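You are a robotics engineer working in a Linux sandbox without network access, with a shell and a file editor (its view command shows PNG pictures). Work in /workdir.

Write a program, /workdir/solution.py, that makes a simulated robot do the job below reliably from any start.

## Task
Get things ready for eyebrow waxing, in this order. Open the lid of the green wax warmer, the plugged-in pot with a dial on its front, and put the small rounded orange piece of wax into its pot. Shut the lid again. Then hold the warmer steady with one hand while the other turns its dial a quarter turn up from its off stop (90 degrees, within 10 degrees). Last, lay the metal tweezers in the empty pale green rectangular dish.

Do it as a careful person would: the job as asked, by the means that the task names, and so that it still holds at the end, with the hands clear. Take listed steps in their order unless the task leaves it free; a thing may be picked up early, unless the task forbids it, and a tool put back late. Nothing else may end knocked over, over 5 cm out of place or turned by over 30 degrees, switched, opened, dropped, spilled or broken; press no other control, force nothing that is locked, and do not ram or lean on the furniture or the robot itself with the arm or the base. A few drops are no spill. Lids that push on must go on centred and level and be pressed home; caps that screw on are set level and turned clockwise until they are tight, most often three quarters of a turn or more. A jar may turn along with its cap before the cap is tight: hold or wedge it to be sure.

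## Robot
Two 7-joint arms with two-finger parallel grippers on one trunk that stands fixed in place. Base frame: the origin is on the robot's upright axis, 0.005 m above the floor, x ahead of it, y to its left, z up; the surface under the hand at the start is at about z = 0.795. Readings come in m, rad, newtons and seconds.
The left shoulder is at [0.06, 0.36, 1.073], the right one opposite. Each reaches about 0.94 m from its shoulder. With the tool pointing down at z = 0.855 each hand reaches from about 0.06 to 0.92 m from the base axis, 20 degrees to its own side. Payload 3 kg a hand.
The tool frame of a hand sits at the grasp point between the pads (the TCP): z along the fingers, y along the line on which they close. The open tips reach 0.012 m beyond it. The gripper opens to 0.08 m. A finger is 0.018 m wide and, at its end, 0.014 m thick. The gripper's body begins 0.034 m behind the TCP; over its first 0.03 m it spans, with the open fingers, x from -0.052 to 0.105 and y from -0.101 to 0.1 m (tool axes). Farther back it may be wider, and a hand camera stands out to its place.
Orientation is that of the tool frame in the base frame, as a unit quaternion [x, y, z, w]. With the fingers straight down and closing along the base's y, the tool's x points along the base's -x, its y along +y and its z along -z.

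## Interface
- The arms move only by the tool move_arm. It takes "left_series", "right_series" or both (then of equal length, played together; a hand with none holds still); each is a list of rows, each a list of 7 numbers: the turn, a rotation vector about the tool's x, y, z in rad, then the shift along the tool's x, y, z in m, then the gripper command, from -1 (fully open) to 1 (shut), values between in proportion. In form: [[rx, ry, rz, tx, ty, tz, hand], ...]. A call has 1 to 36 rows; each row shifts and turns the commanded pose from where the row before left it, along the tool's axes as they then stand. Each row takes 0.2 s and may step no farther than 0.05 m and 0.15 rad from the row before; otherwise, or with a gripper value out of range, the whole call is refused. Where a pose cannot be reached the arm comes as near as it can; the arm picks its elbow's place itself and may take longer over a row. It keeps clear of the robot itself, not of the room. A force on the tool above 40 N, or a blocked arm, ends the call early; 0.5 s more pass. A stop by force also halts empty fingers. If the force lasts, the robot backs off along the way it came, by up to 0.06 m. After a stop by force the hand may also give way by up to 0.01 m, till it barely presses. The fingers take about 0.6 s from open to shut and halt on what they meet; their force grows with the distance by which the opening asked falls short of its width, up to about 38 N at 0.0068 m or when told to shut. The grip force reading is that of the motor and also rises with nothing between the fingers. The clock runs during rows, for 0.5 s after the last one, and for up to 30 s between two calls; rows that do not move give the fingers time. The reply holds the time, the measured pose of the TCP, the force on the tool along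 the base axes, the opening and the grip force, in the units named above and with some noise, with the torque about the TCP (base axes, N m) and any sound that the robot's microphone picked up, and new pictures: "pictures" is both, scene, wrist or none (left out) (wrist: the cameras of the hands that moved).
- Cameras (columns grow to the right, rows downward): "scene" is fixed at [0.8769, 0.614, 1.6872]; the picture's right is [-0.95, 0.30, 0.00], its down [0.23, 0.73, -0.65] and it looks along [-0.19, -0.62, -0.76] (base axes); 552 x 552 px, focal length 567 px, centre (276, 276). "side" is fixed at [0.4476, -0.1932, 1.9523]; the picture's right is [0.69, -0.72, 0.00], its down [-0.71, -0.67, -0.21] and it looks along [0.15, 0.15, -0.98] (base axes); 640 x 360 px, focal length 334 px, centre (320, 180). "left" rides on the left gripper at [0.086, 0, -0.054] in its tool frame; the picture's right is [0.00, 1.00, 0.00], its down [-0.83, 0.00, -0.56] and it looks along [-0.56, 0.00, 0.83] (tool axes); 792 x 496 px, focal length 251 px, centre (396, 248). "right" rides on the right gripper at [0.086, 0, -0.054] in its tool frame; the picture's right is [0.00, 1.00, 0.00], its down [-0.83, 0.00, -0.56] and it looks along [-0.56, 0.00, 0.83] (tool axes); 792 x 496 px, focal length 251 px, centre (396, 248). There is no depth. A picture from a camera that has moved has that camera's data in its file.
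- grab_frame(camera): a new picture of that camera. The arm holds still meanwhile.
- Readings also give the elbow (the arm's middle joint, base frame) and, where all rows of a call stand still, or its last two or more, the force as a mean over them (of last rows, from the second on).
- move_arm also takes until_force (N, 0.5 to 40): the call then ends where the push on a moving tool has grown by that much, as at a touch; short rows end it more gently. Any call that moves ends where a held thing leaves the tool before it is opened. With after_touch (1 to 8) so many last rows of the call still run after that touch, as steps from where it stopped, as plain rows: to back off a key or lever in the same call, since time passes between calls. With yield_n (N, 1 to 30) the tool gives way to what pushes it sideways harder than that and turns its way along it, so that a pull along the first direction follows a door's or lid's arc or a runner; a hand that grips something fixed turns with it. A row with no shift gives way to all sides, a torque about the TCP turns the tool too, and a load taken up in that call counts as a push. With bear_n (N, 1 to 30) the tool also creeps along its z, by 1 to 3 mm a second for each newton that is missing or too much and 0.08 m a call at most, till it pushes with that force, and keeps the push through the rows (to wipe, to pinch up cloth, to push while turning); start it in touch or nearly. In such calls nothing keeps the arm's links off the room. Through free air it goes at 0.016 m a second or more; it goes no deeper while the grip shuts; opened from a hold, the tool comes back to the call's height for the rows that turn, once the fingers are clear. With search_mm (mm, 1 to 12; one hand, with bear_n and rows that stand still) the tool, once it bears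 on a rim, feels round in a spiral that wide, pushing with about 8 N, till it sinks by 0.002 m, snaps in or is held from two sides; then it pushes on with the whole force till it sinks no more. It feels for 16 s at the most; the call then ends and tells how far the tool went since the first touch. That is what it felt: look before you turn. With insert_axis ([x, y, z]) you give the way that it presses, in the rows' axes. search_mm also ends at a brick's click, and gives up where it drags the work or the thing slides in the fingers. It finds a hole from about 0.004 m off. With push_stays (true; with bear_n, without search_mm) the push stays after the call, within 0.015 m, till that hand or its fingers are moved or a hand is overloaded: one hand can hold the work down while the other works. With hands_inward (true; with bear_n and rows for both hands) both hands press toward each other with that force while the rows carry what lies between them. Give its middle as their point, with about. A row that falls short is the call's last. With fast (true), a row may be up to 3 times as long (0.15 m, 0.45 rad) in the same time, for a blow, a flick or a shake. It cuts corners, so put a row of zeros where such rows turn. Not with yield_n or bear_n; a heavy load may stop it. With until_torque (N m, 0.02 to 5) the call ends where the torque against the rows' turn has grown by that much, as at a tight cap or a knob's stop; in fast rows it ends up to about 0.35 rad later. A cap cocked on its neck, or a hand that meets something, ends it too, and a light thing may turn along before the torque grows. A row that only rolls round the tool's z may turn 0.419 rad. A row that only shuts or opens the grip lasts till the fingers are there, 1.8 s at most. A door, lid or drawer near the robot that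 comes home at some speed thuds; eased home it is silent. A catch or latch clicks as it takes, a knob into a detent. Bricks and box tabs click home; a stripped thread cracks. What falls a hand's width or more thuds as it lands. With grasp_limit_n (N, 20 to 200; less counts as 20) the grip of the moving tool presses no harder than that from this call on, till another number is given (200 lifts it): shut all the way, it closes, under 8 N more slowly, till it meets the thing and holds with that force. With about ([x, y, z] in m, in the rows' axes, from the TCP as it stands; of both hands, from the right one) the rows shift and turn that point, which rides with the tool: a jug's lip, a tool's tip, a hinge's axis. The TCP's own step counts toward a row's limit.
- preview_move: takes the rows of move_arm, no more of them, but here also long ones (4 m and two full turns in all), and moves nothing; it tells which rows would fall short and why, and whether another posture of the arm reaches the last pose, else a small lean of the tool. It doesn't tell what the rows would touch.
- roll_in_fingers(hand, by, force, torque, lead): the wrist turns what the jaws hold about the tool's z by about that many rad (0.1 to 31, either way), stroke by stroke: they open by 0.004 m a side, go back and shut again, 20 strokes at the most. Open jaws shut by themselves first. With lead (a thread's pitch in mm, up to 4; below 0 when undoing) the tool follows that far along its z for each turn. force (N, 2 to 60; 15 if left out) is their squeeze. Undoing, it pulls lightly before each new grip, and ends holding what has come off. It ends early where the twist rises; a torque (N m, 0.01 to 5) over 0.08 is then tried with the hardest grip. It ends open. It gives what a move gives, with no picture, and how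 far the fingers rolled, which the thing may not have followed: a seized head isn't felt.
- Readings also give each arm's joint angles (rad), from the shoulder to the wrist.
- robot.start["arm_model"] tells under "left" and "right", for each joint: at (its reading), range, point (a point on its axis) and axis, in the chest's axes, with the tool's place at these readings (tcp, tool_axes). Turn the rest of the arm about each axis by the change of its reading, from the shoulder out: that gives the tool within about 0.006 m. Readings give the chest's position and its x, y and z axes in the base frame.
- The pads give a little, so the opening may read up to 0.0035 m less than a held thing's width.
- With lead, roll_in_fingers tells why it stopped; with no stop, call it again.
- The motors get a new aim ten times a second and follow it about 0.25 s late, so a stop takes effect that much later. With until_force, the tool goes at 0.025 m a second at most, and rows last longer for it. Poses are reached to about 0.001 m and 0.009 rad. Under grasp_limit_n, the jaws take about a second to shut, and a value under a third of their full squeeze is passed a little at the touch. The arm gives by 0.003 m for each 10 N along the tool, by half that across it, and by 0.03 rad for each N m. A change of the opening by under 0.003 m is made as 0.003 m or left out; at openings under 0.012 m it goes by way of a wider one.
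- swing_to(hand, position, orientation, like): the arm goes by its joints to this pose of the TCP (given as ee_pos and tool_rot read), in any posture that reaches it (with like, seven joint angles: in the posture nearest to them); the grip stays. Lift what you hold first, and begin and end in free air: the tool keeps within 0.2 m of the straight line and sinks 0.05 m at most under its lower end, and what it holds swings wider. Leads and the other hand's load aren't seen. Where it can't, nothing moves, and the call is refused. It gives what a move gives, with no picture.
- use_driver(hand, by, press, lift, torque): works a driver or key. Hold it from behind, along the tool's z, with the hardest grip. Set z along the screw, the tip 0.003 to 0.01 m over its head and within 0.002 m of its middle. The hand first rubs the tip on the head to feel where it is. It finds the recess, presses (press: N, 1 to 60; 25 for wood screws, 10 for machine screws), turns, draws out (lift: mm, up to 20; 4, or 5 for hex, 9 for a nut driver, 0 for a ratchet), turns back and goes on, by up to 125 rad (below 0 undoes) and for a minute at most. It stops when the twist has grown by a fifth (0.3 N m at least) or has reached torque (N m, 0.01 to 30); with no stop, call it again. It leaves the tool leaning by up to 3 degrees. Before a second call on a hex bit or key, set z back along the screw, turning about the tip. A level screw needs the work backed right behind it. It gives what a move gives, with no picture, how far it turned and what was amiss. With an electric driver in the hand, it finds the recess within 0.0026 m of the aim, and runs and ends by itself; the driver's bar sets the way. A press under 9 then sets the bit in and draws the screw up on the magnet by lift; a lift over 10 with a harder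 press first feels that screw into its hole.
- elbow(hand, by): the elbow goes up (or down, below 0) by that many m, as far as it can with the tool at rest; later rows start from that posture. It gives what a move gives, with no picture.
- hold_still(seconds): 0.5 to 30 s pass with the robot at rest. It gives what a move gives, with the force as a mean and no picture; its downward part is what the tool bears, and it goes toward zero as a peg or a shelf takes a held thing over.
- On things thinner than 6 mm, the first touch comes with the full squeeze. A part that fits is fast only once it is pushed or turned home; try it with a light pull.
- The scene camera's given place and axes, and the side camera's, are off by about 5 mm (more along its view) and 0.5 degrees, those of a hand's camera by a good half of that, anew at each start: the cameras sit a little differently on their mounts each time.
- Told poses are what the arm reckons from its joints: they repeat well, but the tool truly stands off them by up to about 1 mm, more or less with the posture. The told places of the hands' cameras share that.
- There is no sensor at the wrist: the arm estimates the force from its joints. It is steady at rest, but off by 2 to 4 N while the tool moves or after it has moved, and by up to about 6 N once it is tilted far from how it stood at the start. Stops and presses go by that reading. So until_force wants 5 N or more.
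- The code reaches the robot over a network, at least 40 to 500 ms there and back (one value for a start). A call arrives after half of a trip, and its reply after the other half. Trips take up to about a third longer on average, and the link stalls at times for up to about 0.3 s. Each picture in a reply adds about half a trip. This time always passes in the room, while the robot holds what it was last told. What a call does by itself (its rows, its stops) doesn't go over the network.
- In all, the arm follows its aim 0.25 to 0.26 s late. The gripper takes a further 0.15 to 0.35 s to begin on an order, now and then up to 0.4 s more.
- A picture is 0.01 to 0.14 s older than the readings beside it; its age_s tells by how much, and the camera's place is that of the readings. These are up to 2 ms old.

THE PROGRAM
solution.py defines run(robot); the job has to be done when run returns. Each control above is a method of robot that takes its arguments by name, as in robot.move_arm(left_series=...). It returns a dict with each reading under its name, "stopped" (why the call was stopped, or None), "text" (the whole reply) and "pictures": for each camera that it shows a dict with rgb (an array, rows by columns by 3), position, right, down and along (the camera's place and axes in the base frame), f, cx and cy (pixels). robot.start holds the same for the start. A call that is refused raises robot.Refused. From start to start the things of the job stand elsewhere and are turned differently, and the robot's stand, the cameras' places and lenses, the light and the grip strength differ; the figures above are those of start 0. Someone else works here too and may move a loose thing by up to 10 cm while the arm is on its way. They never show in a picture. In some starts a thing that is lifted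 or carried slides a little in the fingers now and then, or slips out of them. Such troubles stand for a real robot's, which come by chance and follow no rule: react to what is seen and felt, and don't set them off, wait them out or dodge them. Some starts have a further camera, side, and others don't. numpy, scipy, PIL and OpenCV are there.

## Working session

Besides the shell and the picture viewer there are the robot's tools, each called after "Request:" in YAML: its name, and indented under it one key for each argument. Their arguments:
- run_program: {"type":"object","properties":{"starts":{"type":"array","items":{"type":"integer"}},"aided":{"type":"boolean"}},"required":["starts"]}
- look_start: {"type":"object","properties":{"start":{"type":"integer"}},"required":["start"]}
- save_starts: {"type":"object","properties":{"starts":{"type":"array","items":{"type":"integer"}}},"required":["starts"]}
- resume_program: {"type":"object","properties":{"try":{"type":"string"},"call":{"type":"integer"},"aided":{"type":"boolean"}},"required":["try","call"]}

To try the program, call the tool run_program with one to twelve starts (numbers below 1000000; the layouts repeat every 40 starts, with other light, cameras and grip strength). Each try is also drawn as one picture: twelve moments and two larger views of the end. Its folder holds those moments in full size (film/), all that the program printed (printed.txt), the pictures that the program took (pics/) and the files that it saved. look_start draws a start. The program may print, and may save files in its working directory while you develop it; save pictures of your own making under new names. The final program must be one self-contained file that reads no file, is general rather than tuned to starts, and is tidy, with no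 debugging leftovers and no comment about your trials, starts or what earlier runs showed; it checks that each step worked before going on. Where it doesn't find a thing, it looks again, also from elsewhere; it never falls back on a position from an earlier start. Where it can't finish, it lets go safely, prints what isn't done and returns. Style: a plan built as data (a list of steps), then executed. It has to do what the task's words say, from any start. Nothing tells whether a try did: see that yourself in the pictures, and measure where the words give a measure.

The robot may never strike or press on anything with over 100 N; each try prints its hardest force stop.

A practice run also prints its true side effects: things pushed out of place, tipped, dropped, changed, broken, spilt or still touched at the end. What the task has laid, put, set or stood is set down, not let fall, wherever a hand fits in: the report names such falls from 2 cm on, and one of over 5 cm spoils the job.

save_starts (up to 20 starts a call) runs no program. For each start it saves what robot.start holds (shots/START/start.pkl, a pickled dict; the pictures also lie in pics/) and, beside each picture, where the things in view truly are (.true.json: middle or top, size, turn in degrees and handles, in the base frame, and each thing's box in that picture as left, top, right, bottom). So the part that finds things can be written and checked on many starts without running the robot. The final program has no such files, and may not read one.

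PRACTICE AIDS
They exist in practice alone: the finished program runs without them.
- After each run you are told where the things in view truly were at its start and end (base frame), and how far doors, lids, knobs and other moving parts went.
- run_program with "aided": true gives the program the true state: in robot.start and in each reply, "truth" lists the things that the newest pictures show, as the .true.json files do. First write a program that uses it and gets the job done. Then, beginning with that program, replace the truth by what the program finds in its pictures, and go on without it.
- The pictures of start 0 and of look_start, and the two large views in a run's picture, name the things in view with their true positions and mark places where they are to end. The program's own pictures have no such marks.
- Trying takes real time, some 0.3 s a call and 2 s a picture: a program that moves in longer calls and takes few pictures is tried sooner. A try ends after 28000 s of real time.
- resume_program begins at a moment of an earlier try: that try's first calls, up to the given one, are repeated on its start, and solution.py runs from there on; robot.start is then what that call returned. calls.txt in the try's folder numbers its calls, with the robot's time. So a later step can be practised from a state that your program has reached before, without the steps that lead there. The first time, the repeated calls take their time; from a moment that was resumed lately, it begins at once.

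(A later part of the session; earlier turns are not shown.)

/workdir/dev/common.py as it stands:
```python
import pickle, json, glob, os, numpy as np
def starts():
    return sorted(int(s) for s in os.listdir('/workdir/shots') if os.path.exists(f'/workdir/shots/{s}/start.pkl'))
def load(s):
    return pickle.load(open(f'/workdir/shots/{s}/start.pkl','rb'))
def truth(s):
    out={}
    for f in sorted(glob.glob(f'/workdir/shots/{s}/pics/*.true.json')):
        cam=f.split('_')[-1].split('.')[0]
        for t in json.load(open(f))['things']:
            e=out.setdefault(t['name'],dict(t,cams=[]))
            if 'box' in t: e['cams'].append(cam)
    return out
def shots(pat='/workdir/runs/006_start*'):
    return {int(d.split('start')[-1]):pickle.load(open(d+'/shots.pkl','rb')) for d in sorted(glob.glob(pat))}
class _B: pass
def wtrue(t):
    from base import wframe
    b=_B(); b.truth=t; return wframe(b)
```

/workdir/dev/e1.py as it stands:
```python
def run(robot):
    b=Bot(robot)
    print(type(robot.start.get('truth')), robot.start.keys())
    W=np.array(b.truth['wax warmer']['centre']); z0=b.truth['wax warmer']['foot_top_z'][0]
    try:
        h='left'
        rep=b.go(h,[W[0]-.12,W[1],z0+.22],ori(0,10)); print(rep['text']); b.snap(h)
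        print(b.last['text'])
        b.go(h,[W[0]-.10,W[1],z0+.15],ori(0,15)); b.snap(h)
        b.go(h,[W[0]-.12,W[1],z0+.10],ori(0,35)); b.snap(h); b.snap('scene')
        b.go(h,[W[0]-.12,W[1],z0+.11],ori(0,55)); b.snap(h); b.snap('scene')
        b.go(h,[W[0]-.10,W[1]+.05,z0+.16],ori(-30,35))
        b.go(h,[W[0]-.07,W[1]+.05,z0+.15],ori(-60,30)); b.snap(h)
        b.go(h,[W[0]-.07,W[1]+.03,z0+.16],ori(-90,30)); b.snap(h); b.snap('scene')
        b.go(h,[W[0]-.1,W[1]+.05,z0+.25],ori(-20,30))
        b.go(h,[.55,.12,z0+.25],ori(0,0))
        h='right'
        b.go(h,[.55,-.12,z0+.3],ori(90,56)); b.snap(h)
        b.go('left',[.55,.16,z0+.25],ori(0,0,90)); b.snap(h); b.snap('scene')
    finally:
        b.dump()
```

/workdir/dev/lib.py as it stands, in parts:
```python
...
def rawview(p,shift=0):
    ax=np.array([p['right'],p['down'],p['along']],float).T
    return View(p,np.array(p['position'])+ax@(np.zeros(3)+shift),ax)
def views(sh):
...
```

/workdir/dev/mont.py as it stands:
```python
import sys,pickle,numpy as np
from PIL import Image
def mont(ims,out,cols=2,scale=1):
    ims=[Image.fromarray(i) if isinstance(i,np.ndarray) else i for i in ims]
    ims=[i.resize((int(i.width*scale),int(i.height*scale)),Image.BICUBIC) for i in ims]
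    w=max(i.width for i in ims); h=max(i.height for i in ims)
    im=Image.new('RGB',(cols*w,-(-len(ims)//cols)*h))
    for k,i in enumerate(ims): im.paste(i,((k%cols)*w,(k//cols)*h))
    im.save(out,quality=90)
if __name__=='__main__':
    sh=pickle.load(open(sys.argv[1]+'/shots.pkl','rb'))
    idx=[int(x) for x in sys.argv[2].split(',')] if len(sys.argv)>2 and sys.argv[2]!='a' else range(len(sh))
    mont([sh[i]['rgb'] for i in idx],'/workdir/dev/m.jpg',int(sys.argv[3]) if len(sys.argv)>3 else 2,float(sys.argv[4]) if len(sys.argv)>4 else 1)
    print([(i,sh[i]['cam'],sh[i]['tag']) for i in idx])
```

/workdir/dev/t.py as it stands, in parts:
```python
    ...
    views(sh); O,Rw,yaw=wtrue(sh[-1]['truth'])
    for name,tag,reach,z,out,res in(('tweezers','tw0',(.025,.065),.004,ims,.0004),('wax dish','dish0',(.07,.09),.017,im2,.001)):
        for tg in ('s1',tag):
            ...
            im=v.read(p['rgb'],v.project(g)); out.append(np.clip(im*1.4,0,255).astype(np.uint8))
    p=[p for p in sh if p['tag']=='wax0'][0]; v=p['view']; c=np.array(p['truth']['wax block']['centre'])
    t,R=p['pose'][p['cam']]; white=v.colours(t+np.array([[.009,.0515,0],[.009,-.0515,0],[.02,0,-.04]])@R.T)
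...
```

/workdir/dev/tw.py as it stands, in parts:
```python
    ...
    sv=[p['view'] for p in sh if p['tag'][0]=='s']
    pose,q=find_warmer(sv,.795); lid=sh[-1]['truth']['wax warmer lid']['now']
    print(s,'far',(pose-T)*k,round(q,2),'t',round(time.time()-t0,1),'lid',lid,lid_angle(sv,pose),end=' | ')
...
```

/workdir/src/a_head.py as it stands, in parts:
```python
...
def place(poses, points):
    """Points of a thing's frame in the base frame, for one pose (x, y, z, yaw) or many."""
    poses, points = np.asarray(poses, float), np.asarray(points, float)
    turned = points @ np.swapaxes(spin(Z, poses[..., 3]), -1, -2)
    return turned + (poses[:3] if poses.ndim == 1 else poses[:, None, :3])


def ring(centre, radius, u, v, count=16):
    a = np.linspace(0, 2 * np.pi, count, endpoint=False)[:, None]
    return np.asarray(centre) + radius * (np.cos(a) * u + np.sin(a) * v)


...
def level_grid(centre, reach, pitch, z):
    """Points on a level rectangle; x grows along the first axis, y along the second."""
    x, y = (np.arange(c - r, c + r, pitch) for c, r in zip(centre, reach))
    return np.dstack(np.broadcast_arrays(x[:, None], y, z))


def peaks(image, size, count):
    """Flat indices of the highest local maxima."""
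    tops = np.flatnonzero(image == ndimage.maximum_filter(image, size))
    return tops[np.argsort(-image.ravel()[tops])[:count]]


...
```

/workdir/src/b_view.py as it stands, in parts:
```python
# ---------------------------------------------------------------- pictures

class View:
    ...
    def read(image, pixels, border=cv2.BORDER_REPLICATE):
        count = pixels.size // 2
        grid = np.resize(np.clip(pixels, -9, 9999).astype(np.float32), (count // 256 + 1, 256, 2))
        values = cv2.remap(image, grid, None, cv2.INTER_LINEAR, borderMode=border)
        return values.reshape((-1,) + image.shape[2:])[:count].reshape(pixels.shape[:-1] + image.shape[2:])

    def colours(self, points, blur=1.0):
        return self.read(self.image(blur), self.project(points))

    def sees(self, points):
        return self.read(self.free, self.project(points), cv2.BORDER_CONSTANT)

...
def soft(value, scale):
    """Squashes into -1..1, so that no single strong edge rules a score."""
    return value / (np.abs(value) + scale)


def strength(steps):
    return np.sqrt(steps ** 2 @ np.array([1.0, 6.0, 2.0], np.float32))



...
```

View /workdir/dev/m.jpg

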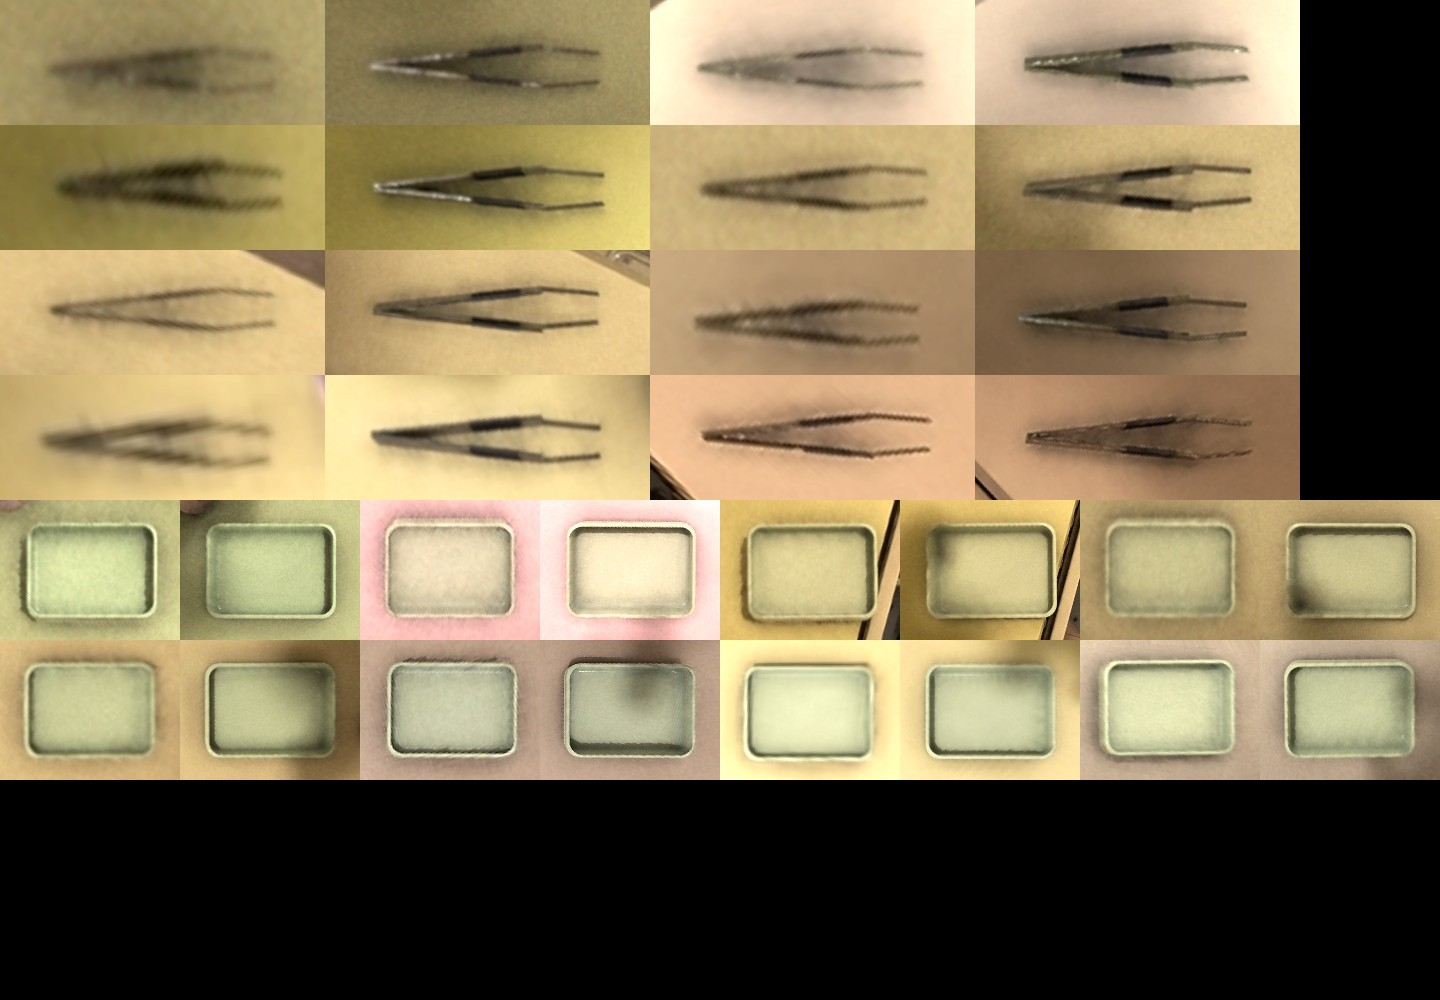

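```bash
cd /workdir && cat > src/d_things.py <<'EOF'

# ---------------------------------------------------------------- finding the loose things

Shape = namedtuple("Shape", "name outline line margin level symmetry feature least")


def orange(plan, pitch, usual):
    reddish = np.clip((plan[..., 1] - max(usual[1], 0.1)) / 0.08 + 0.25, 0, 1)
    return np.clip((plan[..., 2] - usual[2]) / 0.6, 0, 1) * reddish


def dark_lines(plan, pitch, usual):
    brush = cv2.getStructuringElement(cv2.MORPH_ELLIPSE, (int(0.011 / pitch) * 2 + 1,) * 2)
    return soft(cv2.morphologyEx(plan[..., 0], cv2.MORPH_BLACKHAT, brush), 0.5)


def bright_lines(plan, pitch, usual):
    return soft(plan[..., 0] - cv2.GaussianBlur(plan[..., 0], (0, 0), 0.003 / pitch), 0.12)


def rounded_box(length, width, radius, z):
    arc = ring([0, 0, z], radius, X, Y, 16)
    corners = [arc[(4 * k + np.arange(5)) % 16] + [x * (length / 2 - radius), y * (width / 2 - radius), 0]
               for k, (x, y) in enumerate(((1, 1), (-1, 1), (-1, -1), (1, -1)))]
    return np.vstack(corners + [corners[0][:1]])


WAX = Shape("wax", np.vstack([ring([0, 0, z], WAX_RADIUS, X, Y) for z in (0.003, WAX_HEIGHT - 0.003)]),
            None, 0.010, WAX_HEIGHT / 2, 0, orange, 0.6)
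TWEEZERS = Shape("tweezers", np.array([[45, 6, 3], [21, 8, 3], [-45, 0, 3], [21, -8, 3], [45, -6, 3]]) / 1000,
                 0.0036, 0.009, 0.003, 360, dark_lines, 0.5)
DISH = Shape("dish", rounded_box(DISH_LENGTH - 0.0035, DISH_WIDTH - 0.0035, 0.010, DISH_HEIGHT - 0.001),
             0.0036, 0.006, DISH_HEIGHT - 0.001, 180, bright_lines, 0.4)


def stencil(shape, turn, pitch, eye):
    """How a shape shows in a plan of its level seen from eye, and the surroundings that count."""
    points = place([0, 0, 0, turn], shape.outline)
    flat = eye[:2] + (points - eye)[:, :2] * (eye[2] - shape.level) / (eye[2] - points[:, 2:])
    half, fine = int((np.abs(flat).max() + shape.margin) / pitch) + 2, 4
    spots = np.int32(np.round((flat[:, ::-1] / pitch + half + 0.5) * fine - 0.5))
    figure, window = np.zeros((2, (2 * half + 1) * fine, (2 * half + 1) * fine), np.float32)
    hull = cv2.convexHull(spots)
    if shape.line:
        cv2.polylines(figure, [spots], False, 1, round(shape.line / pitch * fine))
    else:
        cv2.fillConvexPoly(figure, hull, 1)
    cv2.fillConvexPoly(window, hull, 1)
    cv2.polylines(window, [hull], True, 1, round(2 * shape.margin / pitch * fine))
    return [cv2.resize(image, (2 * half + 1,) * 2, interpolation=cv2.INTER_AREA) for image in (figure, window)]


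def match(shape, views, floor, centre, reach, pitch, turns, eye):
    """Correlates a shape with a plan made from views; gives the grid, scores and best turns."""
    grid = level_grid(centre, reach, pitch, floor + shape.level)
    image, total = 0.0, 1e-9
    for view in views:
        seen = cv2.erode(view.sees(grid), np.ones((5, 5)))
        weight = seen / np.linalg.norm(grid - view.position, axis=2) ** 6
        usual = np.median(view.blurs[0][::8, ::8][view.free[::8, ::8] > 0], 0)
        image, total = image + weight * shape.feature(view.colours(grid, 0.6), pitch, usual), total + weight
    image, scores = np.float32(image / total), []
    for turn in turns:
        figure, window = stencil(shape, turn, pitch, eye)
        window /= window.sum()
        figure -= (figure * window).sum()
        mean, square, product = (cv2.filter2D(a, -1, b, borderType=cv2.BORDER_CONSTANT)
                                 for a, b in ((image, window), (image ** 2, window), (image, figure * window)))
        scores.append(product / np.sqrt((square - mean ** 2 + 0.08 ** 2) * (figure ** 2 * window).sum()))
    return grid.reshape(-1, 3), np.max(scores, 0), np.asarray(turns)[np.argmax(scores, 0)].ravel()


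def find_shape(shape, views, floor, centre=(0.55, 0.0), reach=(0.36, 0.68)):
    """The best pose (x, y, z, yaw) of a shape that lies on a floor, and its score from 0 to 1."""
    turns = np.arange(0, shape.symmetry or 1, shape.symmetry / 45 or 1)
    grid, scores, turned = match(shape, views, floor, centre, reach, 0.002, turns, 9 * Z)
    fits = []
    for i in peaks(scores, 15, 3):
        outline = place([*grid[i, :2], floor, turned[i]], shape.outline)
        view = max(views, key=lambda v: v.sees(outline).mean() ** 3 / np.linalg.norm(v.position - grid[i]))
        span = np.abs(shape.outline).max() + 0.045
        turns = turned[i] + np.arange(-6, 6.1, 1.5) if shape.symmetry else [0]
        spots, score, turn = match(shape, [view], floor, grid[i, :2], (span, span), 0.001, turns,
                                   view.position - [*grid[i, :2], floor])
        best = score.argmax()
        fits.append((np.array([*spots[best, :2], floor, turn[best]]), float(score.max())))
    return max(fits, key=lambda fit: fit[1])

EOF
cd dev; cat > tt.py <<'EOF'
from lib import *
exec(open('../src/d_things.py').read().replace("return max(fits, key=lambda fit: fit[1])","return sorted(fits, key=lambda fit: -fit[1])"))
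N=((WAX,'wax block','wax',0),(TWEEZERS,'tweezers','tw',90),(DISH,'wax dish','dish',0))
def rep(f,t,S,dy):
    p,q=f[0]; e=(p[:2]-t['centre'][:2])*1000; a=(p[3]-t['yaw']-dy+S.symmetry/2)%S.symmetry-S.symmetry/2 if S.symmetry else 0
    r=max([x[1] for x in f if np.linalg.norm(x[0][:2]-p[:2])>.03]+[0])
    return f"{'BAD ' if abs(e).max()>12 else ''}{e[0]:.0f},{e[1]:.0f},{a:.0f} {q:.2f}/{r:.2f};"
for s,sh in shots().items():
    views(sh); O,Rw,yaw=wtrue(sh[-1]['truth']); sv=[p for p in sh if p['tag'][0]=='s']; t0=time.time(); print(s,end=' ')
    for S,name,tag,dy in N:
        print(tag,rep(find_shape(S,[p['view'] for p in sv],O[2]),sv[-1]['truth'][name],S,dy),end=' ')
        for p in sh:
            if p['tag'][:-1]==tag: t=p['truth'][name]; print(rep(find_shape(S,[p['view']],O[2],t['centre'][:2],(.18,.18)),t,S,dy),end=' ')
    print(round(time.time()-t0,1))
for s in starts():
    d=load(s); T=truth(s); z=T['wax warmer']['foot_top_z'][0]; print(s,end=' ')
    for S,name,tag,dy in N:
        if name in T and 'scene' in T[name]['cams']: print(tag,rep(find_shape(S,[rawview(d['pictures']['scene'])],z),T[name],S,dy),end=' ')
    print()
EOF
python tt.py
```

```text
16 wax 0,1,0 0.94/0.39; -1,0,0 0.97/0.17; tw -2,2,0 0.53/0.52; 0,0,-4 0.51/0.43; BAD -13,-5,-3 0.41/0.39; dish -1,2,-0 0.59/0.32; -1,1,-0 0.54/0.00; 4.8
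18 wax 2,0,0 0.91/0.60; 1,0,0 0.95/0.49; tw 2,0,0 0.65/0.41; 0,-2,0 0.72/0.42; -2,-2,2 0.61/0.43; dish -0,1,0 0.49/0.33; -0,-0,0 0.48/0.32; 4.7
22 wax 0,-2,0 0.95/0.58; 1,0,0 0.94/0.33; -1,-1,0 0.94/0.32; tw -5,-6,-2 0.49/0.44; 0,2,1 0.58/0.39; dish -2,1,-0 0.55/0.37; -1,1,-0 0.53/0.30; 4.2
3 wax 2,-2,0 0.96/0.35; 1,0,0 0.95/0.00; tw 0,1,1 0.72/0.47; 1,0,1 0.75/0.40; 0,0,1 0.71/0.49; dish -1,1,-0 0.58/0.33; -0,-0,-0 0.53/0.27; 4.4
32 wax -1,1,0 0.91/0.53; 0,0,0 0.94/0.43; tw -1,0,0 0.72/0.41; -1,-1,0 0.79/0.44; -2,-2,2 0.44/0.43; dish -0,1,0 0.54/0.32; -0,-0,-1 0.51/0.00; 4.2
33 wax -1,3,0 0.96/0.56; -1,1,0 0.97/0.19; tw -1,5,0 0.69/0.43; -1,3,0 0.61/0.27; dish 1,-0,0 0.56/0.37; -0,1,0 0.51/0.00; 4.0
5 wax -2,1,0 0.93/0.52; 0,0,0 0.96/0.50; 0,0,0 0.95/0.31; tw -1,3,-2 0.66/0.49; 0,1,-2 0.79/0.40; dish -1,4,-0 0.51/0.33; 1,1,-0 0.47/0.34; 4.1
6 wax 2,-1,0 0.97/0.61; 1,-1,0 0.97/0.52; 1,-1,0 0.97/0.25; tw 1,0,0 0.78/0.43; 0,0,0 0.66/0.42; -1,1,-1 0.54/0.33; dish -2,2,-0 0.59/0.35; -0,1,-0 0.55/0.28; 4.5
0 wax BAD -13,-3,0 0.95/0.46; tw BAD -17,-6,0 0.67/0.41; dish BAD -20,-21,-1 0.41/0.35; 
1 wax 2,4,0 0.97/0.41; tw 3,9,-1 0.74/0.39; dish BAD 2,13,0 0.44/0.32; 
3 wax 10,6,0 0.93/0.47; tw 11,5,-0 0.60/0.47; dish 7,5,-0 0.54/0.33; 
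4 wax 3,-4,0 0.94/0.50; tw 1,-4,0 0.71/0.48; dish -1,-11,0 0.50/0.30; 
5 wax 0,6,0 0.97/0.54; tw 2,11,0 0.70/0.47; dish -0,8,1 0.47/0.34; 
6 wax 3,-4,0 0.96/0.57; tw 4,-2,2 0.76/0.47; dish 10,1,0 0.47/0.33; 
9 wax -2,9,0 0.95/0.47; tw 0,7,-0 0.68/0.30; dish -1,12,0 0.53/0.38; 
11 wax 6,-6,0 0.94/0.48; tw 6,-5,0 0.67/0.43; dish 10,-0,0 0.48/0.34; 
12 wax 3,-5,0 0.96/0.45; tw 4,-5,-1 0.74/0.44; dish 3,-4,1 0.58/0.34; 
13 wax 4,0,0 0.96/0.52; tw 3,-2,2 0.69/0.46; dish 2,-4,-0 0.59/0.29; 
14 wax BAD 13,-9,0 0.92/0.45; tw 8,-7,-1 0.69/0.51; dish 8,-2,-0 0.52/0.35; 
15 wax BAD -14,-7,0 0.95/0.54; tw BAD -16,-8,2 0.63/0.50; dish BAD -17,-12,0 0.52/0.33; 
16 wax -7,-2,0 0.96/0.53; tw -4,0,0 0.68/0.45; dish -5,1,0 0.51/0.31; 
17 wax -3,8,0 0.93/0.50; tw -2,7,0 0.74/0.46; dish -4,10,0 0.50/0.37; 
18 wax BAD 6,12,0 0.96/0.47; tw 8,11,-1 0.75/0.45; dish BAD 5,18,0 0.50/0.33; 
20 wax -2,4,0 0.95/0.54; tw -1,8,-1 0.66/0.42; dish -2,10,0 0.45/0.32; 
22 wax 6,-9,0 0.94/0.64; tw 6,-7,1 0.69/0.45; dish 6,-6,0 0.55/0.32; 
25 wax -10,6,0 0.95/0.63; tw -11,4,-0 0.62/0.43; dish -9,4,-0 0.57/0.38; 
26 wax 1,-3,0 0.96/0.51; tw 0,-2,1 0.76/0.42; dish -0,-7,0 0.49/0.33; 
27 wax 1,-1,0 0.94/0.51; tw 2,-1,0 0.68/0.46; dish -0,-0,-1 0.54/0.32; 
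29 wax BAD -15,5,0 0.95/0.48; tw BAD -13,5,-1 0.83/0.45; dish BAD -20,5,-1 0.54/0.38; 
30 wax -5,-2,0 0.97/0.56; tw -5,-2,-0 0.73/0.42; dish -4,-1,-0 0.52/0.37; 
31 wax 4,-7,0 0.95/0.53; tw 6,-4,-0 0.73/0.49; dish 6,-6,0 0.53/0.38; 
32 wax -7,-2,0 0.95/0.62; tw -5,-6,0 0.73/0.41; dish -7,-1,0 0.55/0.33; 
33 wax 2,3,0 0.97/0.55; tw 2,7,2 0.62/0.52; dish BAD 3,14,-0 0.40/0.34; 
35 wax BAD -14,1,0 0.94/0.52; tw BAD -15,3,0 0.67/0.39; dish BAD -17,5,0 0.46/0.33; 
36 wax 2,2,0 0.96/0.51; tw 2,2,1 0.73/0.50; dish 3,6,0 0.51/0.35; 
38 wax 3,0,0 0.95/0.49; tw 5,1,-1 0.75/0.40; dish BAD -35,-209,-12 0.31/0.30; 
```

```bash
cd /workdir/dev; python - <<'EOF'
p='/workdir/src/d_things.py'; s=open(p).read()
i=s.index("def dark_lines"); j=s.index("def bright_lines")
s=s[:i]+'''def thin_marks(plan, pitch, usual):
    coarse = np.uint8(np.clip((plan - usual) * 80 + 128.5, 0, 255))
    ground = (cv2.medianBlur(coarse, int(0.012 / pitch) * 2 + 1) - np.float32(128)) / 80 + usual
    return cv2.GaussianBlur(soft(strength(plan - ground) ** 1.5, 0.12), (0, 0), 0.0009 / pitch)


'''+s[j:]
s=s.replace("0.0036, 0.009, 0.003, 360, dark_lines","0.0042, 0.011, 0.003, 360, thin_marks")
s=s.replace("    cv2.fillConvexPoly(window, hull, 1)\n","    figure = cv2.GaussianBlur(figure, (0, 0), 0.001 / pitch * fine)\n    cv2.fillConvexPoly(window, hull, 1)\n")
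s=s.replace("        window /= window.sum()\n","        if shape.feature is bright_lines:\n            figure = bright_lines(0.3 * figure[..., None], pitch, None)\n        window /= window.sum()\n")
open(p,'w').write(s)
EOF
sed -i 's/>12 else/>25 else/; s/^for s in starts():/for s in starts()[::3]:/' tt.py; python tt.py | sed 's/wax[^t]*tw/tw/'
```

```text
16 tw -2,2,0 0.68/0.59; 1,2,0 0.79/0.53; -2,0,0 0.73/0.54; dish -1,2,-0 0.75/0.35; -1,1,-0 0.70/0.00; 4.8
18 tw 2,0,0 0.78/0.54; 0,-2,0 0.88/0.46; -1,-2,0 0.85/0.53; dish -0,1,0 0.68/0.33; -0,-0,0 0.65/0.00; 4.8
22 tw -2,-1,1 0.72/0.61; 0,0,-0 0.86/0.47; dish -2,-0,-0 0.70/0.00; -1,1,-0 0.68/0.00; 4.4
3 tw 0,1,1 0.86/0.54; 1,0,1 0.87/0.50; 1,0,2 0.77/0.60; dish -1,1,-0 0.75/0.39; -0,-0,-0 0.69/0.00; 4.8
32 tw 0,-3,0 0.82/0.46; -1,-1,0 0.89/0.60; -1,-1,2 0.72/0.51; dish -0,1,0 0.72/0.00; -0,-0,0 0.68/0.00; 4.9
33 tw -1,5,0 0.82/0.55; 0,4,0 0.82/0.45; dish 1,-0,0 0.76/0.39; -0,1,0 0.63/0.00; 4.4
5 tw -1,3,-2 0.80/0.59; 0,1,-2 0.90/0.54; dish -1,4,-0 0.71/0.00; 1,1,-0 0.65/0.38; 4.5
6 tw 1,0,0 0.90/0.51; 0,0,0 0.83/0.53; -1,1,-1 0.73/0.48; dish -2,2,-0 0.79/0.38; -1,1,-0 0.70/0.00; 4.9
0 tw -16,-7,0 0.84/0.57; dish -20,-20,-1 0.39/0.37; 
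4 tw 1,-4,0 0.89/0.56; dish -0,-10,0 0.59/0.31; 
9 tw 1,5,-0 0.73/0.62; dish -1,12,0 0.55/0.38; 
13 tw 3,-2,0 0.86/0.54; dish 2,-4,-0 0.66/0.32; 
16 tw -4,0,0 0.82/0.60; dish -5,1,0 0.55/0.34; 
20 tw -1,7,-1 0.82/0.61; dish -2,10,0 0.46/0.00; 
26 tw -1,0,1 0.89/0.56; dish -0,-6,0 0.54/0.33; 
30 tw -5,-2,-0 0.89/0.52; dish -4,-1,-0 0.57/0.41; 
33 tw 3,8,2 0.74/0.56; dish 3,14,-0 0.35/0.34; 
38 tw 5,1,-1 0.88/0.56; dish BAD 427,-152,-8 0.38/0.29; 
```

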